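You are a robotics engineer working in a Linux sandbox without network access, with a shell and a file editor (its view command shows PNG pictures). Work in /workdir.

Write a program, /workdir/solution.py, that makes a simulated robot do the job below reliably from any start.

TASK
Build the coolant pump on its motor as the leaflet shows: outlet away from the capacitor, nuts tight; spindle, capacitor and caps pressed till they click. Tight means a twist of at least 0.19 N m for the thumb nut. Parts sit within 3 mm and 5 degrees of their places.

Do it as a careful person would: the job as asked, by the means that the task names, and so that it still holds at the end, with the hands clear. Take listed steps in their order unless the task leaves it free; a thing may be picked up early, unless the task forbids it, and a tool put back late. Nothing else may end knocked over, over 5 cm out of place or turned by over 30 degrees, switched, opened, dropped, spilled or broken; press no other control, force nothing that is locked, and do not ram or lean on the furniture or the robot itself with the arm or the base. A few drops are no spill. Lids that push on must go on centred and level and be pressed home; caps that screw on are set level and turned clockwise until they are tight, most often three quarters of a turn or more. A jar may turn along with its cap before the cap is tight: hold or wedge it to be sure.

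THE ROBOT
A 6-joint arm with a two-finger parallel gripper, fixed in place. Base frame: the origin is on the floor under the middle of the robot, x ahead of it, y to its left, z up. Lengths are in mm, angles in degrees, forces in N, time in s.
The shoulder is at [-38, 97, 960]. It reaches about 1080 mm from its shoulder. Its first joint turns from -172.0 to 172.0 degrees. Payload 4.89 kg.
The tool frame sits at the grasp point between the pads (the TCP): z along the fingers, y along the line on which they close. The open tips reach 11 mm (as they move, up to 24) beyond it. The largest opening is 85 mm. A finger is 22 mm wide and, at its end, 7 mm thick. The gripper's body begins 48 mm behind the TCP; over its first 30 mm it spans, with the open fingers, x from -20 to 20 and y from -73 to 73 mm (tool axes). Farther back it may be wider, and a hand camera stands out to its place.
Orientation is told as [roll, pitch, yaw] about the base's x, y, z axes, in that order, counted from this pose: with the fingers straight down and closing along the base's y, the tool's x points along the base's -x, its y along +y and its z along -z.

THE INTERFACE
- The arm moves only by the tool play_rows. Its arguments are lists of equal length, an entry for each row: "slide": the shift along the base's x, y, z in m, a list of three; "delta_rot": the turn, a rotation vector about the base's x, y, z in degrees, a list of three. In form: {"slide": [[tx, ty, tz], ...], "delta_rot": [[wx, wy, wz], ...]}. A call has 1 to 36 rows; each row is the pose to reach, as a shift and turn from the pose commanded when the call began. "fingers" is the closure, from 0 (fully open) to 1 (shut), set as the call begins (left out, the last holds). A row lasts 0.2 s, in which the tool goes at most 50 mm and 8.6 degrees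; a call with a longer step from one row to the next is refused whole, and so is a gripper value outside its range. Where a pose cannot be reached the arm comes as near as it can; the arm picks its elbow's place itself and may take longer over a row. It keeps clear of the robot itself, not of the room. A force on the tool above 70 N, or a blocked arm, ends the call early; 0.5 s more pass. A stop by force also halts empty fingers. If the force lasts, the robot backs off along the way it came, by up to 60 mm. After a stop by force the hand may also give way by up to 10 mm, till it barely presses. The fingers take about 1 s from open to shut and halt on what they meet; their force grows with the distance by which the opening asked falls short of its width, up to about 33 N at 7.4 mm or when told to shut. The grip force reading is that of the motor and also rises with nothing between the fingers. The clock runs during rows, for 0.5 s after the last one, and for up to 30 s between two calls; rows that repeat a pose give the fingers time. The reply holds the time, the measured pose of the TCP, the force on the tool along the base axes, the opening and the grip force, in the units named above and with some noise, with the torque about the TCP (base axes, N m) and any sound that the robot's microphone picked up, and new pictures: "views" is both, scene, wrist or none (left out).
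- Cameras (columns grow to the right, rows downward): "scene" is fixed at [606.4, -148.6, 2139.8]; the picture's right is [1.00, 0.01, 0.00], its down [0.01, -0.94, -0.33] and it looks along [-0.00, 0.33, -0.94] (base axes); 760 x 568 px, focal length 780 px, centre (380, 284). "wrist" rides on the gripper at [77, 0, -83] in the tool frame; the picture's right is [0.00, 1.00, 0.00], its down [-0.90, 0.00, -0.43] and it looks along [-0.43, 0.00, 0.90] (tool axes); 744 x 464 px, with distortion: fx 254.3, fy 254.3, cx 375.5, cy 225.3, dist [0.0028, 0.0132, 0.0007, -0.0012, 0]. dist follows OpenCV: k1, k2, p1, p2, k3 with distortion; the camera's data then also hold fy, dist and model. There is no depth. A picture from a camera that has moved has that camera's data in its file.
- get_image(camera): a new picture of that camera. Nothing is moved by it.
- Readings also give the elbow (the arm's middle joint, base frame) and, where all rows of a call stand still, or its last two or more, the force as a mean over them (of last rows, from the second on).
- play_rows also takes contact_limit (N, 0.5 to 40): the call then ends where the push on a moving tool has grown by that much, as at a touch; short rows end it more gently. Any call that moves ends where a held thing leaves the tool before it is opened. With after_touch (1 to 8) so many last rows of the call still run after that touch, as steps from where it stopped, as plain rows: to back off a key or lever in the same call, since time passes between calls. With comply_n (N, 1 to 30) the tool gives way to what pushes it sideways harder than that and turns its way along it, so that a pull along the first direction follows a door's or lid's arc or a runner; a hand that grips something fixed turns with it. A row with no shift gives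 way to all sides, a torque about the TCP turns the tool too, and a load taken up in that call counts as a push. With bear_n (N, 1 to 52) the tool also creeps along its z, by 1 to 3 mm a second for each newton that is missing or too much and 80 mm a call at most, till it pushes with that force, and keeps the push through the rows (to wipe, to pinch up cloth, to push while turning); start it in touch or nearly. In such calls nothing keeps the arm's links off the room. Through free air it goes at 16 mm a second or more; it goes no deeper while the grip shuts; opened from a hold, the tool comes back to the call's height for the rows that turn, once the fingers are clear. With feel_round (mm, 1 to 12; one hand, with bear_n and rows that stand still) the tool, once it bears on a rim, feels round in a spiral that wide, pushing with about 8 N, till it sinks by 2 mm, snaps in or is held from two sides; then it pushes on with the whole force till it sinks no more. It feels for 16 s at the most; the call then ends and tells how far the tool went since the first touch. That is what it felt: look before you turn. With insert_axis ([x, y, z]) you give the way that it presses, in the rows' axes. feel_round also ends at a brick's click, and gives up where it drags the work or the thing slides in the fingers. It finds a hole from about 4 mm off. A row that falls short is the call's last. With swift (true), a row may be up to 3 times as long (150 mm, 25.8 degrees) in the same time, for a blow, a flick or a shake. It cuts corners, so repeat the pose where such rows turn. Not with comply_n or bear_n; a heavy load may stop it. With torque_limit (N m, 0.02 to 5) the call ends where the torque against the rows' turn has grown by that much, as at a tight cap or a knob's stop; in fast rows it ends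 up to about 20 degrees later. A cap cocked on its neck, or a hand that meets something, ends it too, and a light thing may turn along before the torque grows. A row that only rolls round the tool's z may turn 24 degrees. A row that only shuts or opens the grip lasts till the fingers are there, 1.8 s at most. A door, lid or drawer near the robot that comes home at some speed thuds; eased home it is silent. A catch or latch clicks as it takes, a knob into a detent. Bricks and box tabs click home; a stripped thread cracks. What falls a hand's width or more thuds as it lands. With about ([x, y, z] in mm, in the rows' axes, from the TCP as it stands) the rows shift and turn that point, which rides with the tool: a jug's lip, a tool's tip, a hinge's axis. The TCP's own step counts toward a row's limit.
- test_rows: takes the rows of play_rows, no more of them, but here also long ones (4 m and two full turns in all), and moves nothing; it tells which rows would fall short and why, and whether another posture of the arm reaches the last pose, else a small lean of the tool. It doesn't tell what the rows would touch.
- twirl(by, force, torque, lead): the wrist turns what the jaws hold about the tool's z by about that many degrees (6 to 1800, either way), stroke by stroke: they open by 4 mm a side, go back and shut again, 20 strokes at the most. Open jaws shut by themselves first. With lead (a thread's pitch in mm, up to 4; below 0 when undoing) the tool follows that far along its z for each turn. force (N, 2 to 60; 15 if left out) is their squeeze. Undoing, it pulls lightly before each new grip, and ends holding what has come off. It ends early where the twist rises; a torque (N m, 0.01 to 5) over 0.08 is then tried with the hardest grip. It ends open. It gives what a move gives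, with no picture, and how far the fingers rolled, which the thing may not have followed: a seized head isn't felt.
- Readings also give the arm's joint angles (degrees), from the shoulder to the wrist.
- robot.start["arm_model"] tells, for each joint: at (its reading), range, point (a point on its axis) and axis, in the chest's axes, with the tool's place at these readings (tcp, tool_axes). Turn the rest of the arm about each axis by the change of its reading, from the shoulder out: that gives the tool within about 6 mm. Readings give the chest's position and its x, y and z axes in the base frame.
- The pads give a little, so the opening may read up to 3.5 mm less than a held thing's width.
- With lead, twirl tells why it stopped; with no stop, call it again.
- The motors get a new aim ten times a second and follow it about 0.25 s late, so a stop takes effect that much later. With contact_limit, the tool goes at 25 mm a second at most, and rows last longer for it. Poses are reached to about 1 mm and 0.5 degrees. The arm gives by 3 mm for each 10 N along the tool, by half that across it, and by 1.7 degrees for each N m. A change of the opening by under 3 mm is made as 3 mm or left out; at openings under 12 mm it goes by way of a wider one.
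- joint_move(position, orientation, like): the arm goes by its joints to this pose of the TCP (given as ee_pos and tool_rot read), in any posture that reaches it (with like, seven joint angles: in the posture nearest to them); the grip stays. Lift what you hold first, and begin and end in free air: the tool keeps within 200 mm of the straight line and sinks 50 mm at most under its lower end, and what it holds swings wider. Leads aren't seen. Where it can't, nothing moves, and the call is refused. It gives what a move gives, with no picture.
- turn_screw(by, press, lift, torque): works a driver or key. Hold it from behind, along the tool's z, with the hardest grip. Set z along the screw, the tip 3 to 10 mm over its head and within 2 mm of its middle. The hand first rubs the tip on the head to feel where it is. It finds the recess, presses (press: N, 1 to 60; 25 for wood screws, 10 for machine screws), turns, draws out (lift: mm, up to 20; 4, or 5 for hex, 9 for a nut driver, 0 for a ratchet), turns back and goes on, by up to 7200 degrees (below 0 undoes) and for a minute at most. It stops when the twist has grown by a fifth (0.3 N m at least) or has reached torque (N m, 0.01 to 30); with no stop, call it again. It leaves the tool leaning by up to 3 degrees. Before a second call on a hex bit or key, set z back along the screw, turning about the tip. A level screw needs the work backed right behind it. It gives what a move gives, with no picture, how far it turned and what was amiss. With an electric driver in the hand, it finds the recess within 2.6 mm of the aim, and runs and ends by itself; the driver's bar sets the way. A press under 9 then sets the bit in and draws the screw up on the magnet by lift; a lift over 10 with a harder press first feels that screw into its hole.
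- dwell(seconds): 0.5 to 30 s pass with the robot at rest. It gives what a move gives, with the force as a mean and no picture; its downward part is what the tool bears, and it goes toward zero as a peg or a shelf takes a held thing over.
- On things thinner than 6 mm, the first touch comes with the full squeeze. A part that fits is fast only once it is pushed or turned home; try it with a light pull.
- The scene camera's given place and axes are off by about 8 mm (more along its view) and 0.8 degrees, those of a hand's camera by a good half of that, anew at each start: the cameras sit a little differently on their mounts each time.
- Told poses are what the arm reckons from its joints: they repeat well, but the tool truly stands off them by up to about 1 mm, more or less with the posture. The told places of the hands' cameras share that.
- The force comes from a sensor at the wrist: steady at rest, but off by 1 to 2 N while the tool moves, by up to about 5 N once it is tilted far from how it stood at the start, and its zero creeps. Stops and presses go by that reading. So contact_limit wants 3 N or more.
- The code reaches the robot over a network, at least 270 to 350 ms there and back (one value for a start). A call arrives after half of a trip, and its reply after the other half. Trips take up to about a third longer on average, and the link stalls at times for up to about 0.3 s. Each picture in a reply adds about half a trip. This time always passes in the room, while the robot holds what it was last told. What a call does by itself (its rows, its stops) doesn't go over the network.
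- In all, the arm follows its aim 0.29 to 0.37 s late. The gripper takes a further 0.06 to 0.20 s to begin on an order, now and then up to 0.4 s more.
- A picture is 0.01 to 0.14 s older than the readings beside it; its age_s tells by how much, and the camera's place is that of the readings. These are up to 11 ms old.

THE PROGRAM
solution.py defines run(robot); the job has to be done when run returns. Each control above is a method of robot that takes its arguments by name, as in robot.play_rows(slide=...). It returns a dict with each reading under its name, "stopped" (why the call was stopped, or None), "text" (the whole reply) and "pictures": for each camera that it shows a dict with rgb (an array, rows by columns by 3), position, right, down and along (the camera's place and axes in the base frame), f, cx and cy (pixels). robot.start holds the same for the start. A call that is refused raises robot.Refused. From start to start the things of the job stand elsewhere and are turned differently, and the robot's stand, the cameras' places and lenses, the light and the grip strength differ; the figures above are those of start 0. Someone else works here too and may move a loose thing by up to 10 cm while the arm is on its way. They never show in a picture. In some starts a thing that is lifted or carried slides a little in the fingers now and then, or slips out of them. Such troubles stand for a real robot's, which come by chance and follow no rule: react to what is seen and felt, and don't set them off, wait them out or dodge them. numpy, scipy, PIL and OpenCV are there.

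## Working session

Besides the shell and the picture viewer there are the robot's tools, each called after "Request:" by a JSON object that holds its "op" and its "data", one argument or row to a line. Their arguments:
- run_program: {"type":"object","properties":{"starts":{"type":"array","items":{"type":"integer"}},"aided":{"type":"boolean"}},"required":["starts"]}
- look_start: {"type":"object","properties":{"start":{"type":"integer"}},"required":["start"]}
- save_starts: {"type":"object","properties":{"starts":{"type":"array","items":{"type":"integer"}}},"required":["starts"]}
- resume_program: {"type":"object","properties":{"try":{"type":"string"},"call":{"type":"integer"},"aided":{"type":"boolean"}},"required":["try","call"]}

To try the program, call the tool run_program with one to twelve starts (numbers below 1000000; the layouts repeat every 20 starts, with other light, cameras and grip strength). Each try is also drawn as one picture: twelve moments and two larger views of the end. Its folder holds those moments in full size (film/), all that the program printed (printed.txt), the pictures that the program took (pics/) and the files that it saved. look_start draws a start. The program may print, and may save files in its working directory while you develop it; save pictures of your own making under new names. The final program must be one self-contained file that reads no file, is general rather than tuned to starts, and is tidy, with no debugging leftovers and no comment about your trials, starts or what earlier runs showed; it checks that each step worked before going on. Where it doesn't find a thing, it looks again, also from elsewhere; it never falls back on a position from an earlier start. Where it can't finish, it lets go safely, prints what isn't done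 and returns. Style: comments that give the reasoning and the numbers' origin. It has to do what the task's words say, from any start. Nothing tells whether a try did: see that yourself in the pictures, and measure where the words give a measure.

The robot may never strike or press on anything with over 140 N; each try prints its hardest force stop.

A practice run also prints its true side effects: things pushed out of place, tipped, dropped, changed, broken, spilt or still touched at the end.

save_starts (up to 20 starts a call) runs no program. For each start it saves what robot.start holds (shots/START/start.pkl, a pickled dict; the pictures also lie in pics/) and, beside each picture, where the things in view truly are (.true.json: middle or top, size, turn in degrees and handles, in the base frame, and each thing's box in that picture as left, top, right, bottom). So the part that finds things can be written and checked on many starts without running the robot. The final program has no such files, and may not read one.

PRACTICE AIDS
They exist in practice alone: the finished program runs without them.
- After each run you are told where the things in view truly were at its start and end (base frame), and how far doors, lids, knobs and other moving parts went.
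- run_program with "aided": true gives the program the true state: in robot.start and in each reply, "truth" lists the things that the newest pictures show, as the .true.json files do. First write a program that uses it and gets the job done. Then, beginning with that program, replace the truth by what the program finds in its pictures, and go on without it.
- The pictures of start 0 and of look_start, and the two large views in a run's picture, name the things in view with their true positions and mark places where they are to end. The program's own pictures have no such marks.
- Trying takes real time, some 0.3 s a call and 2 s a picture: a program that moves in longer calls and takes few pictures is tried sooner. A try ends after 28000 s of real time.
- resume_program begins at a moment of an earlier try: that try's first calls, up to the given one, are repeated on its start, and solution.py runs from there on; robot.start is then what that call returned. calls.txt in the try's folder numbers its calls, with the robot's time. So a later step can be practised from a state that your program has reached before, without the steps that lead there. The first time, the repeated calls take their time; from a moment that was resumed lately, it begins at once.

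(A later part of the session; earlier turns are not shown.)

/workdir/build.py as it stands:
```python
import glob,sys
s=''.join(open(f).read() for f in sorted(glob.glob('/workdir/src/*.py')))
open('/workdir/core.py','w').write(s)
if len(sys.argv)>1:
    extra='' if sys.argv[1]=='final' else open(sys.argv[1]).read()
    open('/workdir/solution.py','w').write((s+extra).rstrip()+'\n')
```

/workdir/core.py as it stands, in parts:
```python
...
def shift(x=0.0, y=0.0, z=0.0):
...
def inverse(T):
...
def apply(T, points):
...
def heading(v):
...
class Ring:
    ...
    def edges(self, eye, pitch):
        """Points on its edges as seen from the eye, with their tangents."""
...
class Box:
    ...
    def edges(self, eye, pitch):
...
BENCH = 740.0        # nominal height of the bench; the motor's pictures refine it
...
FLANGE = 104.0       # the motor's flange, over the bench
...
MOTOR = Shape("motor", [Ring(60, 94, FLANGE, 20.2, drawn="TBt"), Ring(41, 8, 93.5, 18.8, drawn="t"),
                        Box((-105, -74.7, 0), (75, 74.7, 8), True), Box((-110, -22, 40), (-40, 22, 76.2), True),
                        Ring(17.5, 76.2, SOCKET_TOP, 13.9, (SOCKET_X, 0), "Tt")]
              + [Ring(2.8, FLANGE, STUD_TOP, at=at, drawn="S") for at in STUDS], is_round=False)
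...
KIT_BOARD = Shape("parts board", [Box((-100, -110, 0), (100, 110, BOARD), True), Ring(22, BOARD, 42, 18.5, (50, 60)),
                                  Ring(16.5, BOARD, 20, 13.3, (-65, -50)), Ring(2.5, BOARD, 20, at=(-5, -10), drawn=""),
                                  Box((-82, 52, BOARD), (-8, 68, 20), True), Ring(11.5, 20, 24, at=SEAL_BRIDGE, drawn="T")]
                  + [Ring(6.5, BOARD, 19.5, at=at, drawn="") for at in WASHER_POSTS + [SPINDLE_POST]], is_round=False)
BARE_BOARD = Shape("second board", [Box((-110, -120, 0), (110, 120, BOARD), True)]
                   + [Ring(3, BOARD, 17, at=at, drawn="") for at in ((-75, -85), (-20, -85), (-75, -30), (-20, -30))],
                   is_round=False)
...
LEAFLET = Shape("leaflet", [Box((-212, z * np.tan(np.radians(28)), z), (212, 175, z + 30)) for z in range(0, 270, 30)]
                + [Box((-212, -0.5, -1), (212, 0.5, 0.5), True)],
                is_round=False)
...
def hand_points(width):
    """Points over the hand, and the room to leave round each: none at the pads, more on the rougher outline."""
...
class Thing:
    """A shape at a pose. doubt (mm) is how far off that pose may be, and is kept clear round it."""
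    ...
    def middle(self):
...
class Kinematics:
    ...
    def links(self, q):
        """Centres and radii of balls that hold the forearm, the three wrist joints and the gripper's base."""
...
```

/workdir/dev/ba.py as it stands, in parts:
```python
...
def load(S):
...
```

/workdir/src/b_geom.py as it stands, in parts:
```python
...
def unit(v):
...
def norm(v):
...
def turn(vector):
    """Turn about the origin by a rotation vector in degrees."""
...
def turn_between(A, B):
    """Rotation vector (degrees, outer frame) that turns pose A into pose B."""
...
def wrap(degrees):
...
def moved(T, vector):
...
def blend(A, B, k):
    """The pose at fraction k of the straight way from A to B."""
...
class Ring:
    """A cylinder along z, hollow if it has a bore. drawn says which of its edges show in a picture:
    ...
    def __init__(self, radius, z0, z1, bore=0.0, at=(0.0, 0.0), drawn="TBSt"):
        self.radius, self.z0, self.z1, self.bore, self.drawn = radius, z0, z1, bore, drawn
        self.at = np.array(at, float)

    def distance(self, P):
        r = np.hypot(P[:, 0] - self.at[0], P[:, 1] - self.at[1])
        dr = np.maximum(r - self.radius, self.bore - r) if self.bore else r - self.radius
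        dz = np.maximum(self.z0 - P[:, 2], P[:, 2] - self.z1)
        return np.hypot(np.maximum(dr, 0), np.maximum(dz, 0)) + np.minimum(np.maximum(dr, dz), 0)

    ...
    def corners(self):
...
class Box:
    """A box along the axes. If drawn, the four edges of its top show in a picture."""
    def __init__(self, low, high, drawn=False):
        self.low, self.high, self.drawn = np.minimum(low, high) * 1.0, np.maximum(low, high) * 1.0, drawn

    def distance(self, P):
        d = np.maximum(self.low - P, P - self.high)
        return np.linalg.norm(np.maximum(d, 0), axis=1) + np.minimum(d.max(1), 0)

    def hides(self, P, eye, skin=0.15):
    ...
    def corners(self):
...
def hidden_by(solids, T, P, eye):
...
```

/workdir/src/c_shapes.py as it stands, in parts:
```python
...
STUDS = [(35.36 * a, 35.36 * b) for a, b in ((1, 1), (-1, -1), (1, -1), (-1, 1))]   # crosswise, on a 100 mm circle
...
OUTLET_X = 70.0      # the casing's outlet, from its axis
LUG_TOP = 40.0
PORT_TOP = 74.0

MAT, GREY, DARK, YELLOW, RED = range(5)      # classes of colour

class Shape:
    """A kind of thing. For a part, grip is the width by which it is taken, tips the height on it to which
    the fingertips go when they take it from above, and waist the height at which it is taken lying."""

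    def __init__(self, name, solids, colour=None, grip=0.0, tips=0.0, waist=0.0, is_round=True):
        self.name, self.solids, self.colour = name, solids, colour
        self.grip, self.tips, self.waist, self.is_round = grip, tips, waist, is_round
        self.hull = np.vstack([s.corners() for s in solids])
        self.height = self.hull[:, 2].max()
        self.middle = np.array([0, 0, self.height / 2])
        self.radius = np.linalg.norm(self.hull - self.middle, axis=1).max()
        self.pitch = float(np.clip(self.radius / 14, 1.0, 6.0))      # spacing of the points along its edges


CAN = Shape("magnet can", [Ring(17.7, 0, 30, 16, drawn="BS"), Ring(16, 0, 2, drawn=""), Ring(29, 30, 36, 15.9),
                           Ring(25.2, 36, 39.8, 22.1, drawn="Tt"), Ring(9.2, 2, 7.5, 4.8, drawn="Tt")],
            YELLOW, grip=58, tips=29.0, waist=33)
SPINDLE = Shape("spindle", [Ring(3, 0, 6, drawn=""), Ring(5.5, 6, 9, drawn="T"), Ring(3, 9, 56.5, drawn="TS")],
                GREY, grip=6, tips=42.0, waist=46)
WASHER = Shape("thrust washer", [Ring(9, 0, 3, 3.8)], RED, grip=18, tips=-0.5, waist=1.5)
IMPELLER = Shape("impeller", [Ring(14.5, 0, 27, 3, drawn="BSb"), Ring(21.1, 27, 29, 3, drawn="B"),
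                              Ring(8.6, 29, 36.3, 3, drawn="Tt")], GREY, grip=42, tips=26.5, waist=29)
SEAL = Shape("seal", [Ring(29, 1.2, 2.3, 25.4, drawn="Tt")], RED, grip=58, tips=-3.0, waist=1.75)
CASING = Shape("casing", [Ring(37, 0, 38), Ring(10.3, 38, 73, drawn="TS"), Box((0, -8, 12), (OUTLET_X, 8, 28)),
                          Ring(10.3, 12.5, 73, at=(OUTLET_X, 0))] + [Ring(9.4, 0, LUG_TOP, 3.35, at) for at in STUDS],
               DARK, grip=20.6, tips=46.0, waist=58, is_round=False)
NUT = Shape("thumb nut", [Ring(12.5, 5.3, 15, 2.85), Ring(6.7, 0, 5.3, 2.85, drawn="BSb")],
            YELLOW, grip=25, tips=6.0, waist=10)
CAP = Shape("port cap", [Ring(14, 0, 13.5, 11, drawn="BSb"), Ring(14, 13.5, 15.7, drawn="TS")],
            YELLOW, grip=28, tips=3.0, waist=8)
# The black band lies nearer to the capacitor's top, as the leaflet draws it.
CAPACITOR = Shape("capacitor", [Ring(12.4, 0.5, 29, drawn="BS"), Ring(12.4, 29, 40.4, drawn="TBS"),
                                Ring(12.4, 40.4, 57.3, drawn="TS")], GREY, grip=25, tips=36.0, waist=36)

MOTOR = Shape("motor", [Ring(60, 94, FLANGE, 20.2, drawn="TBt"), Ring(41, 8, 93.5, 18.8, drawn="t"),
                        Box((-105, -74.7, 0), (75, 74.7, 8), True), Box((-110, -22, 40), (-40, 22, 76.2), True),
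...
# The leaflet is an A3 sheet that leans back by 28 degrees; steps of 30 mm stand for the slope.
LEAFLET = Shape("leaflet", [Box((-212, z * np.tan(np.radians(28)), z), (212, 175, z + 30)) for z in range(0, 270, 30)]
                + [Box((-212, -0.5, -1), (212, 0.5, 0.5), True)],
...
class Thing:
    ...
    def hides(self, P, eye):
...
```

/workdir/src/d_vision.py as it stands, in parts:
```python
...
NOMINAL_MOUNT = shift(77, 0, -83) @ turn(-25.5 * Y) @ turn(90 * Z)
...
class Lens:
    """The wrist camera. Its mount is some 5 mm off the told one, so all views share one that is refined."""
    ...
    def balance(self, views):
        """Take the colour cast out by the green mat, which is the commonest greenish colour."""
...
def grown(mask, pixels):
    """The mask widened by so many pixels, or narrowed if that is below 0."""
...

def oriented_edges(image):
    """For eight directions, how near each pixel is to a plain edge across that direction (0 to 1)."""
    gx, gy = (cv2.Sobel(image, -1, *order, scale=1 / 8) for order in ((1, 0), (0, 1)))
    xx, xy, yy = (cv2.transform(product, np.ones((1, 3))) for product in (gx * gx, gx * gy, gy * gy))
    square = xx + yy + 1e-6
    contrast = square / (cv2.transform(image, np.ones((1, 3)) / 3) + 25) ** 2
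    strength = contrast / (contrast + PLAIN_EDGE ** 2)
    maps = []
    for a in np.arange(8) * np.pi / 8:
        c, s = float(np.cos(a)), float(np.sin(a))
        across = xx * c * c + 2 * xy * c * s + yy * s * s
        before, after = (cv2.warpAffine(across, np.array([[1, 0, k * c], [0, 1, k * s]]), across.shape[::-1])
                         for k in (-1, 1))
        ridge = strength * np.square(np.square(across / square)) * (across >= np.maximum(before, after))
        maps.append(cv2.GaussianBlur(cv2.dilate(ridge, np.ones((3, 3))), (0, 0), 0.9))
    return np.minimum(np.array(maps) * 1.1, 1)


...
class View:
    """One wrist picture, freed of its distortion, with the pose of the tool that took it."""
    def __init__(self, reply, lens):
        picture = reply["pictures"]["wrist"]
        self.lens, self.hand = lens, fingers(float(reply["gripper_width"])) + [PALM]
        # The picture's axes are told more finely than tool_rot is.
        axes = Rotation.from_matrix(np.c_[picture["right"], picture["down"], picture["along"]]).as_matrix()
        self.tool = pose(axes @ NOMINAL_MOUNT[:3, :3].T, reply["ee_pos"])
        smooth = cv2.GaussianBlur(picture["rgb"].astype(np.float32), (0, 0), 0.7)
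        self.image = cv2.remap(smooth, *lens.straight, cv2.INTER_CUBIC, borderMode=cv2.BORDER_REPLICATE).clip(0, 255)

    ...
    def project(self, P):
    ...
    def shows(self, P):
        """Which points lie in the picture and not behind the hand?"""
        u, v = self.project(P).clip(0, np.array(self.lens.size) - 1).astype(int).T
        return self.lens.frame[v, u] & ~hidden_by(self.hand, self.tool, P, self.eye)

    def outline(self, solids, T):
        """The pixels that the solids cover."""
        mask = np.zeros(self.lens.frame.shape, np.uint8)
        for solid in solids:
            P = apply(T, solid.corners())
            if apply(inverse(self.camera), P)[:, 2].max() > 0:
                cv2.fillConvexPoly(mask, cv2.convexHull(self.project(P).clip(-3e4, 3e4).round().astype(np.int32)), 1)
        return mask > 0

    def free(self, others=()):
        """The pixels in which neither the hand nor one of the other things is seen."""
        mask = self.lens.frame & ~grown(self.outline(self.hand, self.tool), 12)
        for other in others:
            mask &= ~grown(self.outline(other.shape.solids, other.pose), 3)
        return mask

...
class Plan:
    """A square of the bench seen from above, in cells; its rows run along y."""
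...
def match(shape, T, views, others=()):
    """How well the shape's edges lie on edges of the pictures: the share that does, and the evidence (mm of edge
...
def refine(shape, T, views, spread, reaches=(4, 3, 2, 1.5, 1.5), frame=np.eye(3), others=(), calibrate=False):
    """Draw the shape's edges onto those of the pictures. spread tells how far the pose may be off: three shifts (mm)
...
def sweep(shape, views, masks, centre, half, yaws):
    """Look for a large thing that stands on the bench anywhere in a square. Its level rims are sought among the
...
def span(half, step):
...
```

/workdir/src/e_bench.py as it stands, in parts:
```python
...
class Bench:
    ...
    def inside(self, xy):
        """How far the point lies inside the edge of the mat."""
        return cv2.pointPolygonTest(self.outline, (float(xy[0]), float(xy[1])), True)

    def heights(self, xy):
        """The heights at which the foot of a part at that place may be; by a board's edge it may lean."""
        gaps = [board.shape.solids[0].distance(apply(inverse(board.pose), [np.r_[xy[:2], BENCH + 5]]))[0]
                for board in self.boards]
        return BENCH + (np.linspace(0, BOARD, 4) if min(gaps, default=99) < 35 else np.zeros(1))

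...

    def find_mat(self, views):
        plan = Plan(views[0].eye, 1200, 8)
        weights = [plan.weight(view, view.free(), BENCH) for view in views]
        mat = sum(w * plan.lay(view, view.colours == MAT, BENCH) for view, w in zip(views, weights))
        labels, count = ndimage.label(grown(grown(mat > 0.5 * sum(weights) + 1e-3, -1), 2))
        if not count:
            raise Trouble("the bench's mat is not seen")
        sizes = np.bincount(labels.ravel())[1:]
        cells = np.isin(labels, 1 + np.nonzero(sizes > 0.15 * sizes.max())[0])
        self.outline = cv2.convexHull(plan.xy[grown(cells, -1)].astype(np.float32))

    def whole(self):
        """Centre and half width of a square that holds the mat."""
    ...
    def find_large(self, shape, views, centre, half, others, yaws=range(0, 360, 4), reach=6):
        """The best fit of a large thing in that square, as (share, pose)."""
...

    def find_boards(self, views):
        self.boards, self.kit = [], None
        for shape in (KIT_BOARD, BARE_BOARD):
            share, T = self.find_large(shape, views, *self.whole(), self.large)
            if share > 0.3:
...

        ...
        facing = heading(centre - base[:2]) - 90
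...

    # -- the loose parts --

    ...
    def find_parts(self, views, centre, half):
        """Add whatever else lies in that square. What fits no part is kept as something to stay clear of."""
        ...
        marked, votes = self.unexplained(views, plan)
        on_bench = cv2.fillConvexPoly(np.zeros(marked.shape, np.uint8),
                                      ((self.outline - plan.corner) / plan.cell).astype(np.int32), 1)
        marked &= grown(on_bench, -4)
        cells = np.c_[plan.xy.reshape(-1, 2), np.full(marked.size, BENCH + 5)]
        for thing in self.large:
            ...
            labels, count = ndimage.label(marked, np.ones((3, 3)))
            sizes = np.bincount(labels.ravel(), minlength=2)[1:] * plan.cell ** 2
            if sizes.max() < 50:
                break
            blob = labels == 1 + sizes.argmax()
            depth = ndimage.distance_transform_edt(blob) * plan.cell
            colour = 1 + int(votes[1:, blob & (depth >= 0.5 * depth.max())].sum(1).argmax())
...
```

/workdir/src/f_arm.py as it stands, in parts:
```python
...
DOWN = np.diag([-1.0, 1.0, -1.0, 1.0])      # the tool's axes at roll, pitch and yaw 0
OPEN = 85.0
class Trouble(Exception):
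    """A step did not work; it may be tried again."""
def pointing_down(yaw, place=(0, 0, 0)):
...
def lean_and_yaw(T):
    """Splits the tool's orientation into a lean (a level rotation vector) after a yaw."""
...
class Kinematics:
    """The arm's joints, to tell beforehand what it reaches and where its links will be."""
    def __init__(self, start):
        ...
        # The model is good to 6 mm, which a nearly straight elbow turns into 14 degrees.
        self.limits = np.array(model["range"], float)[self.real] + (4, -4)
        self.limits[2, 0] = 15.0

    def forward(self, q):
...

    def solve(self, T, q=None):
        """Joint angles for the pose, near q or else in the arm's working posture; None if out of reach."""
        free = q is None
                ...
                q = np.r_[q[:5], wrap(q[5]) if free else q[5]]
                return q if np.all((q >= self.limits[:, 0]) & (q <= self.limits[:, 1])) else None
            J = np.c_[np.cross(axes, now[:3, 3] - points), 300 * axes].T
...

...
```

```bash
cd /workdir; python3 - <<'E'
import re
p='src/b_geom.py'; s=open(p).read()
s=s.replace('''        self.at = np.array(at, float)

    def distance(self, P):
        r = np.hypot''','''        self.at = np.array(at, float)

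    def shifted(self, x, y, z):
        return Ring(self.radius, self.z0 + z, self.z1 + z, self.bore, self.at + (x, y), self.drawn)

    def distance(self, P):
        r = np.hypot''')
s=s.replace('''np.maximum(low, high) * 1.0, drawn

''','''np.maximum(low, high) * 1.0, drawn

    def shifted(self, x, y, z):
        return Box(self.low + (x, y, z), self.high + (x, y, z), self.drawn)

''')
open(p,'w').write(s)

p='src/c_shapes.py'; s=open(p).read()
a=s.index('class Shape:'); b=s.index('MOTOR = Shape(')
s=s[:a]+'''class Shape:
    """A kind of thing. A part is taken by the width grip, anywhere between the two heights of band; from straight
    above, the fingertips go down to the height tips. A ring that is pinched by its wall has that wall at offset."""

    def __init__(self, name, solids, colour=None, grip=0.0, band=(0, 0), tips=0.0, offset=0.0, is_round=True):
        self.name, self.solids, self.colour, self.is_round = name, solids, colour, is_round
        self.grip, self.band, self.tips, self.offset = grip, band, tips, offset
        self.hull = np.vstack([s.corners() for s in solids])
        self.height = self.hull[:, 2].max()
        self.middle = np.array([0, 0, self.height / 2])
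        self.radius = np.linalg.norm(self.hull - self.middle, axis=1).max()
        self.pitch = float(np.clip(self.radius / 14, 1.0, 6.0))      # spacing of the points along its edges


CAN = Shape("magnet can", [Ring(17.7, 0, 30, 16, drawn="BS"), Ring(16, 0, 2, drawn=""), Ring(29, 30, 36, 15.9),
                           Ring(25.2, 36, 39.8, 22.1, drawn="Tt"), Ring(9.2, 2, 7.5, 4.8, drawn="Tt")],
            YELLOW, grip=58, band=(30, 36), tips=31.0)
SPINDLE = Shape("spindle", [Ring(3, 0, 6, drawn=""), Ring(5.5, 6, 9, drawn="T"), Ring(3, 9, 56.5, drawn="TS")],
                GREY, grip=6, band=(46, 56), tips=42.0)
WASHER = Shape("thrust washer", [Ring(9, 0, 3, 3.8)], RED, grip=18, band=(0, 3), tips=-0.5)
IMPELLER = Shape("impeller", [Ring(14.5, 0, 27, 3, drawn="BSb"), Ring(21.1, 27, 29, 3, drawn="B"),
                              Ring(8.6, 29, 36.3, 3, drawn="Tt")], GREY, grip=42, band=(27, 33), tips=26.5)
SEAL = Shape("seal", [Ring(29, 1.2, 2.3, 25.4, drawn="Tt")], RED, grip=5.6, band=(0, 3.5), tips=-1.5, offset=26.3)
CASING = Shape("casing", [Ring(37, 0, 38), Ring(10.3, 38, 73, drawn="TS"), Box((0, -8, 12), (OUTLET_X, 8, 28)),
                          Ring(10.3, 12.5, 73, at=(OUTLET_X, 0))] + [Ring(9.4, 0, LUG_TOP, 3.35, at) for at in STUDS],
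               DARK, grip=20.6, band=(52, 73), tips=46.0, is_round=False)
NUT = Shape("thumb nut", [Ring(12.5, 5.3, 15, 2.85), Ring(6.7, 0, 5.3, 2.85, drawn="BSb")],
            YELLOW, grip=25, band=(5.3, 15), tips=6.0)
CAP = Shape("port cap", [Ring(14, 0, 13.5, 11, drawn="BSb"), Ring(14, 13.5, 15.7, drawn="TS")],
            YELLOW, grip=28, band=(0, 15.7), tips=3.0)
# The black band lies nearer to the capacitor's top, as the leaflet draws it.
CAPACITOR = Shape("capacitor", [Ring(12.4, 0.5, 29, drawn="BS"), Ring(12.4, 29, 40.4, drawn="TBS"),
                                Ring(12.4, 40.4, 57.3, drawn="TS")], GREY, grip=25, band=(30, 52), tips=36.0)

'''+s[b:]
s=s.replace('PORT_TOP = 74.0','PORT_TOP = 73.0')
s=s.replace("Box((-212, z * np.tan(np.radians(28)), z), (212, 175, z + 30))","Box((-225, z * np.tan(np.radians(28)), z), (225, 175, z + 30))")
open(p,'w').write(s)

p='src/d_vision.py'; s=open(p).read()
s=s.replace('''        # The picture's axes are told''','''        self.held = None        # the part in the hand, where it hides things
        # The picture's axes are told''')
s=s.replace('''        return self.lens.frame[v, u] & ~hidden_by(self.hand, self.tool, P, self.eye)
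''','''        shown = self.lens.frame[v, u] & ~hidden_by(self.hand, self.tool, P, self.eye)
        return shown & ~self.held.hides(P, self.eye) if self.held else shown
''')
s=s.replace('''        for other in others:
            mask &= ~grown(self.outline(other.shape.solids, other.pose), 3)''','''        for other in [*others, *filter(None, [self.held])]:
            mask &= ~grown(self.outline(other.shape.solids, other.pose), 3)''')
open(p,'w').write(s)
E
cat >> src/f_arm.py <<'E'
class Arm:
    """Plays rows. They count from the pose that was last commanded, so that pose is kept here as aim."""

    def __init__(self, robot):
        self.robot, self.reply = robot, robot.start
        self.kinematics = Kinematics(robot.start)
        self.aim = self.pose
        self.clicks = 0

    @property
    def pose(self):
        rotation = Rotation.from_euler("xyz", self.reply["tool_rot"], degrees=True).as_matrix()
        return pose(rotation, self.reply["ee_pos"]) @ DOWN

    @property
    def width(self):
        return float(self.reply["gripper_width"])

    @property
    def force(self):
        return np.array(self.reply.get("mean force", self.reply["wrist_force"]), float)

    @property
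    def joints(self):
        return np.array(self.reply["joint angles"], float)[self.kinematics.real]

    def reaches(self, T):
        return self.kinematics.solve(T) is not None

    def pulled_in(self, T):
        """The pose, brought towards the robot by as much as it takes to reach it."""
        inward = unit((self.kinematics.points[0] - T[:3, 3]) * (1, 1, 0))
        return next((P for P in (moved(T, d * inward) for d in range(0, 150, 10)) if self.reaches(P)), T)

    def call(self, control, **arguments):
        """Any control; the aim is then taken to be where the tool is. Gives the reason of a stop, or ""."""
        self.reply = getattr(self.robot, control)(**arguments)
        self.aim = self.pose
        heard = [line for line in self.reply["text"].splitlines() if line.startswith("heard")]
        self.clicks += any("snap" in line or "click" in line for line in heard)
        if "left the tool" in (self.reply["stopped"] or ""):
            raise Trouble("the part slipped out of the fingers")
        return self.reply["stopped"] or ""

    def play(self, poses, **options):
        """One call of rows. True if a touch ended it."""
        start = self.aim
        stop = self.call("play_rows", slide=[((T - start)[:3, 3] / 1000).tolist() for T in poses],
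                         delta_rot=[turn_between(start, T).tolist() for T in poses], **options)
        if "as much as was asked" in stop:
            # The commanded pose stays on the rows' line, at the point that the tool got to.
            line = [blend(A, B, k) for A, B in zip([start] + poses, poses) for k in np.linspace(0, 1, 30)]
            self.aim = min(line, key=lambda T: norm((T - self.pose)[:3, 3]) + norm(turn_between(T, self.pose)))
            return True
        if stop or "out of reach" in self.reply["text"]:
            raise Trouble("the arm did not get there: " + (stop or "out of reach"))
        self.aim = poses[-1]
        return False

    def follow(self, poses, last=None, **options):
        """Any number of rows, ending at rest, with the further options last for the last call. True at a touch."""
        poses = list(poses) + [poses[-1]] * 2
        while poses:
            # A call has 36 rows at most, and a rotation vector tells no more than half a turn.
            turned = np.cumsum([norm(turn_between(A, B)) for A, B in zip([self.aim] + poses, poses[:36])])
            count = int(np.sum(turned < 170))
            rows, poses = poses[:count], poses[count:]
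            if self.play(rows, **options, **({} if poses else last or {})):
                return True
        return False

    def slide(self, T, step=10.0, **options):
        """Go straight to the pose in rows of so many mm."""
        count = int(np.ceil(max(norm((T - self.aim)[:3, 3]) / step, norm(turn_between(self.aim, T)) / 4, 1)))
        return self.follow([blend(self.aim, T, (k + 1) / count) for k in range(count)], **options)

    def rise(self, mm, **options):
        self.slide(self.pulled_in(moved(self.aim, mm * Z)), **options)

    def settle(self, T):
        """Go to a pose close by, in free air. The arm keeps within 0.6 mm of its aim; beyond that the aim as
        reckoned here has drifted, and is set right."""
        for _ in range(2):
            self.slide(T, 3.0)
            if norm((self.pose - T)[:3, 3]) < 0.8 and norm(turn_between(self.pose, T)) < 0.4:
                return
            self.aim = blend(self.aim, self.pose, 0.8)
        self.slide(T, 3.0)

    def set_fingers(self, width, **options):
        self.play([self.aim] * 3, fingers=float(np.clip(1 - width / OPEN, 0, 1)), **options)

    def route(self, corners):
        """Eased rows from corner to corner, as a list of legs of (pose, joints); None if it leaves the reach.
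        The tool turns the way round that keeps the last joint in its range."""
        q, legs = self.joints, []
        for A, B in zip(corners, corners[1:]):
            goal = self.kinematics.solve(B)
            if goal is None:
                return None
            (lean_a, yaw_a), (lean_b, yaw_b) = lean_and_yaw(A), lean_and_yaw(B)
            about = (goal[0] - goal[5]) - (q[0] - q[5])
            spin, way = about + wrap(yaw_b - yaw_a - about), (B - A)[:3, 3]
            # Easing makes the longest row 1.57 times the mean one; rows may go 50 mm and 8.6 degrees.
            count = int(np.ceil(max(norm(way) / 30, (abs(spin) + norm(lean_b - lean_a)) / 5.2, 2)))
            legs.append([])
            for k in (1 - np.cos(np.pi * np.arange(1, count + 1) / count)) / 2:
                T = moved(turn(lean_a + k * (lean_b - lean_a)) @ pointing_down(yaw_a + k * spin), A[:3, 3] + k * way)
                q = self.kinematics.solve(T, q, spare=0.0)
                if q is None:
                    return None
                legs[-1].append((T, q))
        return legs


E
python3 - <<'E'
p='/workdir/src/f_arm.py'; s=open(p).read()
s=s.replace('''        self.limits = np.array(model["range"], float)[self.real] + (4, -4)
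        self.limits[2, 0] = 15.0
''','''        self.limits = np.array(model["range"], float)[self.real]
        self.limits[2, 0] = 9.0
''').replace('''    def solve(self, T, q=None):
        """Joint angles for the pose, near q or else in the arm's working posture; None if out of reach."""''','''    def solve(self, T, q=None, spare=6.0):
        """Joint angles for the pose, near q or else in the arm's working posture, with so many degrees to spare
        in each joint; None if out of reach."""''').replace('''return q if np.all((q >= self.limits[:, 0]) & (q <= self.limits[:, 1])) else None''','''return q if np.all((q >= self.limits[:, 0] + spare) & (q <= self.limits[:, 1] - spare)) else None''')
open(p,'w').write(s)
E
grep -n "out of reach" -r runs/*/printed.txt | cut -c1-400 | head -3; python3 - <<'E'
import pickle
S=pickle.load(open('/workdir/runs/017_start0/shots.pkl','rb'))
print(S[-1][1].keys()); print(S[-1][1]['text']); s=pickle.load(open('/workdir/shots/0/start.pkl','rb')); print(s.keys()); print(s['arm_model'])
E
```

```text
runs/003_start0/printed.txt:90:out of reach, approached as far as the arm can: row 4 (row 4: joint 3 at its end (1 is at the shoulder); short by 19.0 mm and 0.0 degrees)
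dict_keys(['stopped', 'text', 't', 'ee_pos', 'tool_rot', 'wrist_force', 'mean force', 'moment', 'gripper_width', 'finger_force', 'joint angles', 'elbow', "joints allow a turn about the tool's z of", 'chest position', 'chest axes', 'truth', 'pictures'])
t: 615.4
ee_pos: [543.2, 381.4, 977.9]
tool_rot: [0.5, -0.2, 15.3]
wrist_force: [-0.5, 0.4, -1.5]
mean force: [-0.86, 0.18, -0.87]
moment: [-0.04, -0.07, 0.0]
gripper_width: 36.4
finger_force: 0.1
joint angles: [25.5, 18.5, 0.0, 93.0, 111.8, 89.5, 10.2]
elbow: [178.1, 64.1, 1362.9]
joints allow a turn about the tool's z of: [160.0, -180.0]
chest position: [-0.0, 0.1, 960.0]
chest axes: [[1.0, 0.0, 0.0], [0.0, 1.0, 0.0], [0.0, 0.0, 1.0]]
dict_keys(['stopped', 'text', 't', 'ee_pos', 'tool_rot', 'wrist_force', 'moment', 'gripper_width', 'finger_force', 'joint angles', 'elbow', 'chest position', 'chest axes', 'pictures', 'arm_model'])
{'at': [45.22, -12.73, 0.0, 117.17, 104.44, 89.97, 45.19], 'range': [[-170.0, 170.0], [-95.0, 112.0], [0.0, 0.0], [2.0, 164.0], [-66.0, 273.0], [-170.0, 170.0], [-175.0, 175.0]], 'point': [[60.0, 0.0, 0.0], [-38.0, 97.2, 0.0], [-38.0, 97.2, 0.0], [-10.9, -61.5, 414.6], [256.5, 207.9, 316.8], [166.3, 297.4, 316.8], [236.7, 368.4, 216.8]], 'axis': [[0.0, 0.0, 1.0], [-0.7098, 0.7044, 0.0], [0.0, 0.0, 0.0], [-0.7098, 0.7044, 0.0], [0.7098, -0.7044, 0.0], [-0.7044, -0.7098, -0.0001], [-0.0004, 0.0005, -1.0]], 'slides': [False, False, False, False, False, False, False], 'tcp': [236.7, 368.5, 74.8], 'tool_axes': [[-1.0, -0.0005, 0.0004], [-0.0005, 1.0, 0.0005], [-0.0004, 0.0005, -1.0]]}
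```

```bash
cd /workdir; grep -l "calibrate" runs/*/solution.py | head -3; grep -n -B8 -A3 "calibrate" runs/007_start0/solution.py | cut -c1-220 | head -50; cat runs/011_start0/solution.py runs/010_start0/solution.py| cut -c1-260 | head -60
```

```text
runs/008_start0/solution.py
import sys; sys.path.insert(0,'/workdir')
from dev.exp import *
def run(robot):
    d=Dev(robot); lens=lens0(); M=M0; brief(d.last)
    P=pointing_down(45,M[:3,3]+(0,0,125.8+fingertip(9)))
    d.go(moved(P,(0,0,15)),fingers=opening(9),hold=5)
    brief(d.go(moved(P,(0,0,-25)),step=1.5,hold=0,contact_limit=35),'press'); print('rest',d.T[:3,3]-P[:3,3])
    d.go(moved(P,(0,0,40)),'in')
    C=locate(d,lens,WASHER,shift(323,512,760),52); g=pick(d,WASHER,C,52)
    P=pointing_down(45,M[:3,3]+(0,0,125.8))@shift(*-g)
    hop(d,moved(P,(0,0,16)),name='over'); print(d.err())
    brief(d.go(moved(P,(0,0,-3)),'low',step=1.5,hold=0,contact_limit=3),'down'); print('rest',d.T[:3,3]-P[:3,3])
    brief(d.rows([d.aim]*4,'released',fingers=opening(28)),'open')
    brief(d.go(moved(P,(0,0,50)),'in'),'up')
    C=locate(d,lens,SEAL,shift(371,646,760),52)
    # board x is at heading -38; closing axis across it -> yaw -38 or 142
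    G=pointing_down(-38,C[:3,3]+(0,0,-1.0+fingertip(58)))
    d.go(moved(G,(0,0,30)),fingers=opening(70),hold=4)
    brief(d.go(G,'seal',step=10),'at')
    for w in (66,62,59,56,53): brief(d.rows([G]*4,'seal',fingers=opening(w)),w)
    brief(d.go(moved(G,(0,0,40)),'seal',step=10),'lift')
    d.save()
import sys; sys.path.insert(0,'/workdir')
from dev.exp import *
def run(robot):
    d=Dev(robot); lens=lens0(); M=M0; brief(d.last)
    g=np.array([-0.1,0.11,49.64])
    P=pointing_down(45,M[:3,3]+(0,0,89.5))@shift(*-g)
    for k in range(48,-6,-3):
        brief(d.go(moved(P,(0,0,k)),hold=3),k); print('   rest',d.T[:3,3]-P[:3,3],d.last['moment'],d.last['tool_rot'])
        if d.last['wrist_force'][2]>30: break
    d.go(d.T,'pushed')
    brief(d.rows([d.aim]*4,'released',fingers=opening(54)),'open')
    brief(d.go(moved(P,(0,0,50)),'in'),'up')
    d.save()
```

```bash
cd /workdir; grep -n "25" runs/008_start0/solution.py | cut -c1-260; cat runs/010_start0/printed.txt | cut -c1-200 | head -44; cat runs/008_start0/printed.txt | cut -c1-220 | head -20
```

```text
9:    for yaw,tilt in ((-60,0),(0,-25),(45,25),(90,-25),(150,0),(45,0)):
 t 165.7 [594.0, 382.3, 928.7] F [0.76, 0.56, -0.48] w 41.3 32.0 []
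48 t 167.7 [594.0, 382.4, 927.5] F [0.43, 1.08, -0.27] w 41.3 31.4 []
   rest [ 0.31  0.16 48.27] [-0.16, 0.05, 0.01] [0.0, 0.0, 44.8]
45 t 169.4 [593.9, 382.5, 924.3] F [0.3, 0.1, -0.86] w 41.3 31.9 []
   rest [ 0.21  0.26 45.07] [-0.01, 0.03, 0.02] [0.0, 0.0, 44.8]
42 t 171.2 [594.0, 382.4, 921.3] F [0.57, 0.27, -0.49] w 41.3 32.0 []
   rest [ 0.31  0.16 42.07] [-0.06, 0.05, 0.02] [0.0, 0.0, 44.8]
39 t 172.9 [594.0, 382.4, 919.1] F [0.56, 0.56, 1.68] w 41.3 32.2 []
   rest [ 0.31  0.16 39.87] [-0.02, 0.08, 0.03] [0.0, 0.0, 44.8]
36 t 174.7 [594.1, 382.3, 917.9] F [0.36, 0.51, 3.93] w 41.3 31.8 []
   rest [ 0.41  0.06 38.67] [-0.07, 0.06, 0.02] [0.0, 0.0, 44.8]
33 t 176.4 [594.3, 382.5, 916.4] F [-0.13, 0.53, 7.35] w 41.3 31.7 []
   rest [ 0.61  0.26 37.17] [-0.12, 0.05, 0.0] [0.0, -0.1, 44.8]
30 t 178.1 [594.1, 381.9, 914.0] F [0.06, 0.57, 9.14] w 41.3 31.9 []
   rest [ 0.41 -0.34 34.77] [-0.01, 0.05, 0.01] [0.0, -0.2, 44.8]
27 t 179.9 [594.0, 382.3, 913.6] F [-0.01, 0.21, 13.26] w 41.3 32.2 []
   rest [ 0.31  0.06 34.37] [0.0, 0.02, 0.03] [-0.1, -0.3, 44.8]
24 t 181.6 [594.3, 382.6, 910.3] F [0.9, 0.87, 13.83] w 41.3 31.7 []
   rest [ 0.61  0.36 31.07] [-0.12, 0.08, 0.01] [-0.1, -0.3, 44.8]
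21 t 183.3 [594.5, 382.6, 907.6] F [-0.29, 0.54, 14.32] w 41.3 31.9 []
   rest [ 0.81  0.36 28.37] [-0.15, 0.07, 0.01] [-0.1, -0.2, 44.8]
18 t 185.1 [594.2, 382.9, 904.1] F [0.12, 0.71, 14.08] w 41.3 32.2 []
   rest [ 0.51  0.66 24.87] [-0.15, -0.01, 0.0] [-0.1, -0.3, 44.8]
15 t 186.8 [594.2, 382.4, 901.7] F [0.5, 1.01, 14.25] w 41.3 32.5 []
   rest [ 0.51  0.16 22.47] [-0.2, 0.09, 0.02] [-0.2, -0.3, 44.8]
12 t 188.6 [594.1, 382.8, 898.2] F [0.4, 0.83, 13.64] w 41.3 31.8 []
   rest [ 0.41  0.56 18.97] [-0.16, 0.04, 0.01] [-0.1, -0.3, 44.8]
9 t 190.3 [594.2, 382.2, 895.1] F [0.39, 1.66, 13.9] w 41.3 31.5 []
   rest [ 0.51 -0.04 15.87] [-0.13, 0.03, 0.01] [-0.1, -0.3, 44.8]
6 t 192.1 [594.0, 382.6, 892.7] F [0.36, 0.29, 14.0] w 41.3 32.0 []
   rest [ 0.31  0.36 13.47] [-0.1, 0.05, 0.02] [-0.1, -0.3, 44.8]
3 t 193.8 [594.1, 382.7, 889.2] F [0.07, -0.13, 13.72] w 41.3 31.9 []
   rest [0.41 0.46 9.97] [-0.08, 0.0, 0.01] [-0.1, -0.3, 44.8]
0 t 195.6 [594.5, 382.6, 886.7] F [-0.05, 0.06, 13.38] w 41.3 31.7 []
   rest [0.81 0.36 7.47] [-0.14, 0.07, 0.02] [-0.1, -0.2, 44.8]
-3 t 197.3 [594.3, 382.3, 883.6] F [0.6, 0.77, 13.17] w 41.3 31.7 []
   rest [0.61 0.06 4.37] [-0.01, 0.11, 0.02] [-0.1, -0.4, 44.8]
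open t 201.2 [594.3, 382.3, 883.6] F [0.62, 0.22, -0.86] w 54.2 0.1 []
up t 203.1 [593.5, 382.4, 929.5] F [-0.25, 0.07, -0.25] w 54.2 0.0 []
motor [593.68 382.39 740.09] -45.121002253653515 0.17789785822579127 (0.6013754511832822, 1656.5144614336787)
mount [[0.006641798584811967, -0.9071770401591099, -0.42069668921886627, 77.06508959771408], [0.9999650246375029, 0.008163801609884589, -0.0018170979591539923, -0.5436836245299141], [0.005082913856982566, -0.420669906401
can [449.48 734.43 739.71] 0.2036401926488021 (0.5407671354122772, 301.8280586877444)
at can t 36.3 [449.5, 734.4, 789.9] [0.1, 0.0, 69.9] F [0.47, 0.82, -0.21] M [-0.08, 0.04, 0.01] w 85.0 0.1 []
grip t 39.1 [449.5, 734.5, 790.2] [0.1, 0.0, 69.9] F [0.49, 0.72, 0.17] M [-0.08, 0.06, 0.01] w 58.1 32.5 []
[ 0.07 -0.1  50.49]
lift t 41.6 [449.4, 734.8, 990.1] [0.1, 0.0, 69.9] F [0.26, 0.17, -0.4] M [-0.05, 0.01, -0.01] w 58.1 31.8 []
over t 45.1 [594.0, 382.4, 944.4] [-0.1, 0.1, 45.1] F [0.68, 0.45, -0.37] M [-0.16, 0.02, 0.0] w 58.1 32.7 []
[ 0.34  0.09 -0.19 -0.14 -0.    0.1 ]
>> stopped in row 21: the force on the tool changed by as much as was asked; the commanded pose now lies on the row's line, as far along as the tool got | t: 52.3
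ee_pos: [593.5, 382.7, 864.2]
tool_rot: [0.0, 0.1, 45.1]
wrist_force: [0.8, 1.5, 0.1]
moment: [-0.2, 0.08, 0.01]
gripper_width: 58.1
finger_force: 32.3
joint angles: [23.9, 30.8, 0.0, 93.1, 123.9, 90.0, -21.2]
elbow: [255.9, 94.8, 1325.1]
joints allow a turn about the tool's z of: [190.0, -150.0]
chest position: [-0.0, 0.1, 960.0]
```

```bash
cd /workdir; python3 - <<'E'
p='src/e_bench.py'; s=open(p).read()
a=s.index('    def find_boards'); b=s.index('    # -- the loose parts --')
s=s[:a]+'''    def find_pump(self, shape, views):
        share, T = self.find_large(shape, views, *self.whole(), [])
        if share < 0.25:
            raise Trouble("the motor is not seen")
        self.pump = Thing(shape, T, 1.0)

    def follow_pump(self, views, least=0.45):
        """Refine where the pump stands. Someone may have moved it by 100 mm, so it is sought that far."""
        pump, others = self.pump, self.others(self.pump)
        T = refine(pump.shape, pump.pose, views, (4, 4, 0, 0, 0, 2), (5, 4, 3, 2, 1.5, 1.5), others=others)
        share, _ = match(pump.shape, T, views, others)
        if share < least:
            share, T = self.find_large(pump.shape, views, T[:3, 3], 130, [], heading(T[:3, 0]) + span(60, 3))
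            T[2, 3] = pump.pose[2, 3]
        if share < least:
            raise Trouble("the pump is not where it was")
        pump.pose, pump.share = T, share

    def find_boards(self, views):
        self.boards, self.kit = [], None
        for shape in (KIT_BOARD, BARE_BOARD):
            share, T = self.find_large(shape, views, *self.whole(), self.large)
            if share > 0.3:
                self.boards.append(Thing(shape, T, 1.0))
                self.kit = self.boards[-1] if shape is KIT_BOARD else self.kit

    def find_leaflet(self, views, base):
        """Its foot is the one long straight border of the mat that is left, away from the bench's own edges."""
        self.leaflet = None
        centre, half = self.whole()
        plan = Plan(centre, half, 16)
        inner = plan.xy[grown(self.on_plan(plan), -3)]
        inner = np.c_[inner, np.full(len(inner), BENCH)]
        masks = []
        for view in views:
            ahead = inner[apply(inverse(view.camera), inner)[:, 2] > 50]
            masks.append(filled(view.lens.frame.shape, view.project(ahead)) & view.free(self.large))
        facing = heading(centre - base[:2]) - 90
        _, T = sweep(LEAFLET, views, masks, centre, half, facing + span(60, 1.5))[0]
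        self.leaflet = Thing(LEAFLET, refine(LEAFLET, T, views, (0, 4, 0, 0, 0, 1), frame=T[:3, :3]), 4.0)

'''+s[b:]
s=s.replace('''    def heights(self, xy):''','''    def on_plan(self, plan):
        """The cells of the plan that lie on the mat."""
        return filled((plan.count,) * 2, (self.outline[:, 0] - plan.corner) / plan.cell)

    def heights(self, xy):''')
s=s.replace('''        on_bench = cv2.fillConvexPoly(np.zeros(marked.shape, np.uint8),
                                      ((self.outline - plan.corner) / plan.cell).astype(np.int32), 1)
        marked &= grown(on_bench, -4)
''','''        marked &= grown(self.on_plan(plan), -4)
''')
s=s.replace('''    def find_mat(self, views):
        plan = Plan(views[0].eye, 1200, 8)''','''    def find_mat(self, views):
        plan = Plan((0, 0), 1500, 8)''').replace('''        if not count:
            raise Trouble("the bench's mat is not seen")
        sizes = np.bincount(labels.ravel())[1:]
        cells = np.isin(labels, 1 + np.nonzero(sizes > 0.15 * sizes.max())[0])
        self.outline = cv2.convexHull(plan.xy[grown(cells, -1)].astype(np.float32))
''','''        sizes = np.bincount(labels.ravel(), minlength=2)[1:]
        if sizes.max() * plan.cell ** 2 > 100 ** 2:
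            cells = np.isin(labels, 1 + np.nonzero(sizes > 0.15 * sizes.max())[0])
            self.outline = cv2.convexHull(plan.xy[grown(cells, -1)].astype(np.float32))
''').replace("labels, count = ndimage.label(grown(grown(mat","labels, _ = ndimage.label(grown(grown(mat")
open(p,'w').write(s)

p='src/d_vision.py'; s=open(p).read()
s=s.replace('''def oriented_edges(image):''','''def filled(size, pixels):
    """The mask of the pixels' convex hull."""
    mask = np.zeros(size, np.uint8)
    if len(pixels):
        cv2.fillConvexPoly(mask, cv2.convexHull(np.clip(pixels, -3e4, 3e4).round().astype(np.int32)), 1)
    return mask > 0


def oriented_edges(image):''')
s=s.replace('''        mask = np.zeros(self.lens.frame.shape, np.uint8)
        for solid in solids:
            P = apply(T, solid.corners())
            if apply(inverse(self.camera), P)[:, 2].max() > 0:
                cv2.fillConvexPoly(mask, cv2.convexHull(self.project(P).clip(-3e4, 3e4).round().astype(np.int32)), 1)
        return mask > 0
''','''        mask = np.zeros(self.lens.frame.shape, bool)
        for solid in solids:
            P = apply(T, solid.corners())
            if apply(inverse(self.camera), P)[:, 2].max() > 0:
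                mask |= filled(mask.shape, self.project(P))
        return mask
''')
open(p,'w').write(s)
E
cat > src/g_scout.py <<'E'
# ---------------------------------------------------------------------------
# Moving about over the bench and looking at it
# ---------------------------------------------------------------------------

SURVEY_HEIGHT = BENCH + 310     # of the TCP; the leaflet, the tallest thing, is 262 mm high
COMFORT = 12.0                  # a gap beyond which more room is of no use


def gaps(points, room, things):
    """How near the points come to the bench and to each solid of the things, less the room that they need."""
    found = [(points[:, 2] - room).min() - BENCH]
    for thing in things:
        near = np.linalg.norm(points - thing.middle, axis=1) - room < thing.shape.radius + 2 * COMFORT
        if near.any():
            local = apply(inverse(thing.pose), points[near])
            found += [(solid.distance(local) - room[near]).min() - thing.doubt for solid in thing.shape.solids]
    return np.array(found)


def crowding(found):
    return float(np.sum(np.maximum(1 - found / COMFORT, 0) ** 2))


class Scout:
    """Moves the hand in free air, and keeps the picture of the bench up to date."""

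    def __init__(self, robot):
        self.arm, self.bench = Arm(robot), Bench()
        self.lens = Lens(robot.start["pictures"]["wrist"])
        self.base = self.arm.kinematics.points[0] * (1, 1, 0)
        self.held = None            # the part in the hand; its pose is in the tool frame
        self.wanted = []            # the shapes of the parts that are not yet on the pump

    def facing(self, place):
        """The yaw at which the last joint is in the middle of its range, and the camera on the robot's side."""
        return heading(place - self.base)

    def body(self, T, width, joints=None, loaded=True):
        """Points on the hand at pose T, on the links behind it and on what it holds, and the room that each needs."""
        points, room = hand_points(round(width))
        pieces = [(apply(T, points), room)]
        if joints is not None:
            pieces.append(self.arm.kinematics.links(joints))
        if self.held and loaded:
            pieces.append((apply(T @ self.held.pose, self.held.shape.hull), np.zeros(len(self.held.shape.hull))))
        return np.vstack([p for p, _ in pieces]), np.concatenate([room for _, room in pieces])

    def clearance(self, T, width, things, loaded=True):
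        """The gaps round the arm with the tool at T; one far below 0 if it does not reach there."""
        joints = self.arm.kinematics.solve(T)
        return np.array([-1e3]) if joints is None else gaps(*self.body(T, width, joints, loaded), things)

    @property
    def ceiling(self):
        """The level above which nothing is met that someone could have moved into the way."""
        return BENCH + self.bench.pump.shape.height + 20 if self.bench.leaflet else SURVEY_HEIGHT - 30

    def lowest(self, T):
        return self.body(T, self.arm.width)[0][:, 2].min()

    def goto(self, T, **last):
        """Go to a pose in free air: straight if it is near, else up, over everything and down.
        Under the ceiling the hand goes slowly and stops at a touch."""
        arm, start, things = self.arm, self.arm.aim, self.bench.others()
        level = max(self.ceiling + P[2, 3] - self.lowest(P) for P in (start, T))
        ways = [[start, T]] if norm((T - start)[:2, 3]) < 130 and norm(turn_between(start, T)) < 20 else []
        ways += [[start, *(arm.pulled_in(moved(P, max(level + more - P[2, 3], 0) * Z)) for P in (start, T)), T]
                 for more in (2, 50, 100)]
        for corners in ways:
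            legs = arm.route([A for A, B in zip(corners, corners[1:]) if norm(A - B) > 0.01] + [T])
            if legs is not None:
                # The first 25 mm lead away from whatever the hand has just been working on.
                rows = [(P, q) for leg in legs for P, q in leg if norm((P - start)[:3, 3]) > 25]
                if all(gaps(*self.body(P, arm.width, q), things).min() > 2 for P, q in rows):
                    break
        else:
            raise Trouble("there is no clear way for the arm")
        fast, slow = [], []
        for P in (P for leg in legs for P, _ in leg):
            before = fast[-1] if fast else start
            rising = not slow and (P - before)[2, 3] > norm((P - before)[:2, 3]) - 1e-6 and P[2, 3] < level
            (fast if not slow and (rising or self.lowest(P) > self.ceiling - 15) else slow).append(P)
        if fast or not slow:
            arm.follow(fast or [T], last=None if slow else last)
        if slow and arm.follow(slow, last=last, contact_limit=8):
            raise Trouble("the hand touched something on its way")

    def view(self):
        """The picture that came with the last reply."""
        view = View(self.arm.reply, self.lens)
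        if self.held:
            view.held = Thing(self.held.shape, view.tool @ self.held.pose)
        return view

    def look(self, T):
        self.goto(T, views="wrist")
        return self.view()

    def tour(self, radii):
        """Pictures from stations some 22 degrees apart on two arcs, wherever the mat is under them."""
        first = self.facing(self.arm.aim[:3, 3])
        stations = [pointing_down(a, self.base + radius * level(a) + SURVEY_HEIGHT * Z)
                    for a in first + span(110, 22) for radius in radii]
        stations, views = [T for T in stations if self.arm.reaches(T)], []
        while True:
            useful = [k for k, T in enumerate(stations) if self.bench.inside(T[:3, 3]) > -50]
            if not useful:
                return views
            views.append(self.look(stations.pop(min(useful, key=lambda k: norm(stations[k] - self.arm.aim)))))
            if self.bench.outline is None:
                self.lens.balance(views[-1:])
            self.bench.find_mat(views)

    def calibrate(self):
        """Fit the camera's mount together with the motor's pose, from six sides of it."""
        pump = self.bench.pump
        for _ in range(3):
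            over = apply(pump.pose, (FLANGE + 105) * Z)
            self.bench.follow_pump([self.look(pointing_down(self.facing(over), over + 40 * Z))], least=0.2)
            over = apply(pump.pose, (FLANGE + 105) * Z)
            poses = [shift(*over) @ turn((self.facing(over) + yaw) * Z) @ turn(tilt * Y) @ DOWN
                     for yaw, tilt in ((-95, 0), (-35, -25), (10, 25), (55, -25), (115, 0), (10, 0))]
            views = [self.look(T) for T in poses if self.clearance(T, OPEN, self.bench.large).min() > COMFORT]
            T = refine(pump.shape, pump.pose, views, (8, 8, 2, 0, 0, 3), (12, 10, 8, 6, 4, 3, 2, 1.5, 1.5),
                       calibrate=True)
            # Each picture has to agree, or the motor was moved between two of them.
            if len(views) > 3 and min(match(pump.shape, T, [view])[0] for view in views) > 0.4:
                pump.pose = T
                return
            self.lens.mount = NOMINAL_MOUNT.copy()
        raise Trouble("the camera could not be calibrated on the motor")

    def survey(self, radii=(480, 720)):
        """Find everything anew."""
        bench, first = self.bench, self.bench.pump is None
        views = self.tour(radii)
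        if bench.outline is None:
            raise Trouble("the bench is not seen")
        height = BENCH if first else bench.pump.pose[2, 3]
        bench.boards, bench.parts = [], []
        bench.find_pump(MOTOR if first else bench.pump.shape, views)
        bench.pump.pose[2, 3] = height
        bench.find_boards(views)
        bench.find_leaflet(views, self.base)
        if np.allclose(self.lens.mount, NOMINAL_MOUNT):
            self.calibrate()
            bench.find_boards(views)
            bench.find_leaflet(views, self.base)
        bench.find_parts(views, *bench.whole())

    def close_views(self, thing):
        """Three pictures of a thing from as near as there is room for: two from the sides, one from above it."""
        things, top = self.bench.others(), np.r_[thing.middle[:2], apply(thing.pose, thing.shape.hull)[:, 2].max()]
        probe, choices = apply(thing.pose, thing.shape.hull[::7]), []
        for height, yaw in itertools.product((55, 90, 140, 200), span(150, 30)):
            cost = height / 60 + abs(yaw) / 200
            if cost < min((c for c, _ in choices), default=np.inf):
                poses = []
                for offset in ((-50, -55, -height), (-50, 55, -height), (0, 0, -height)):
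                    wish = pointing_down(self.facing(top) + yaw, top) @ shift(*offset)
                    poses.append(self.arm.pulled_in(wish))
                    eye = (poses[-1] @ self.lens.mount)[:3, 3]
                    hidden = np.any([other.hides(probe, eye) for other in things if other is not thing], 0)
                    gap = self.clearance(poses[-1], self.arm.width, things).min()
                    cost += norm(wish - poses[-1]) / 60 + 3 * np.mean(hidden) + 100 * (gap < COMFORT)
                choices.append((cost, poses))
        return [self.look(T) for T in min(choices, key=lambda choice: choice[0])[1]]


E
python3 - <<'E'
p='/workdir/src/e_bench.py'; s=open(p).read()
s=s.replace('''        """How far the point lies inside the edge of the mat."""
        return cv2.pointPolygonTest(self.outline, (float(xy[0]), float(xy[1])), True)''','''        """How far the point lies inside the edge of the mat; as long as that is not seen, it may be anywhere."""
        return 0.0 if self.outline is None else cv2.pointPolygonTest(self.outline, (float(xy[0]), float(xy[1])), True)''')
open(p,'w').write(s)
p='/workdir/src/g_scout.py'; s=open(p).read()
s=s.replace("level = max(self.ceiling","over = max(self.ceiling").replace("max(level + more","max(over + more").replace("P[2, 3] < level","P[2, 3] < over")
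open(p,'w').write(s)
E
cat > dev/rec.py <<'E'
"""dev: records every reply that has a picture; prints truth comparisons."""
import pickle,time,copy
import numpy as np
np.set_printoptions(precision=1,suppress=True,linewidth=170)
class Rec:
    def __init__(s,robot,n=0):
        s.robot=robot; s.start=robot.start; s.Refused=robot.Refused; s.shots=[]; s.n=n; s.tag=''; s.truth=robot.start.get('truth'); s.wall=0
    def __getattr__(s,name):
        f=getattr(s.robot,name)
        def g(**kw):
            t=time.time(); r=f(**kw); s.n+=1; s.wall+=time.time()-t
            if r.get('pictures'): s.shots.append((s.tag,s.n,r)); s.truth=r.get('truth')
            return r
        return g
    def save(s,name='shots.pkl'): pickle.dump(s.shots,open(name,'wb'))
E
cat > dev/d_survey.py <<'E'
import sys; sys.path.insert(0,'/workdir')
from dev.rec import *
def run(robot):
    rec=Rec(robot); s=Scout(rec); t=time.time()
    s.bench.find_parts=lambda *a:None
    try:
        rec.tag='survey'; s.survey(); print('survey',len(rec.shots),'t',s.arm.reply['t'],'real',round(time.time()-t),round(rec.wall),s.bench.pump.pose[:3,3],heading(s.bench.pump.pose[:3,0]))
        th={}
        for _,_,r in rec.shots:
            for x in r['truth']: th[x['name'],tuple(np.round(np.array(x['centre'])/4))]=x
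        names={'magnet can':CAN,'ceramic spindle':SPINDLE,'thrust washer':WASHER,'magnet impeller':IMPELLER,'casing seal':SEAL,'pump casing':CASING,'thumb nut':NUT,'port cap':CAP,'motor capacitor':CAPACITOR}
        P=[]
        for x in th.values():
            sh=names.get(x['name'])
            if sh:
                T=shift(*x['centre'])@turn(x['yaw']*Z)@shift(*-sh.middle)@shift(-17.5*(sh is CASING))
                P.append(Thing(sh,T,25 if x['tilt']>20 and sh is CAPACITOR else 5)); P[-1].x=x
        s.bench.parts=P
        seen=set()
        for p in sorted(P,key=lambda p:heading(p.middle)):
            if p.x['tilt']>3 or (p.shape not in seen and (hash(tuple(p.x['centre']))%3==0)):
                seen.add(p.shape); rec.tag=('close',p.shape.name,p.x['centre']); s.close_views(p)
        print('t',s.arm.reply['t'],'real',round(time.time()-t),round(rec.wall),'pics',len(rec.shots),'calls',rec.n)
    finally:
        rec.save(); pickle.dump(dict(mount=s.lens.mount,gains=s.lens.gains,pump=s.bench.pump and s.bench.pump.pose),open('lens.pkl','wb'))
E
python3 build.py dev/d_survey.py; python3 -c "import solution"
```

```text
(no output)
```

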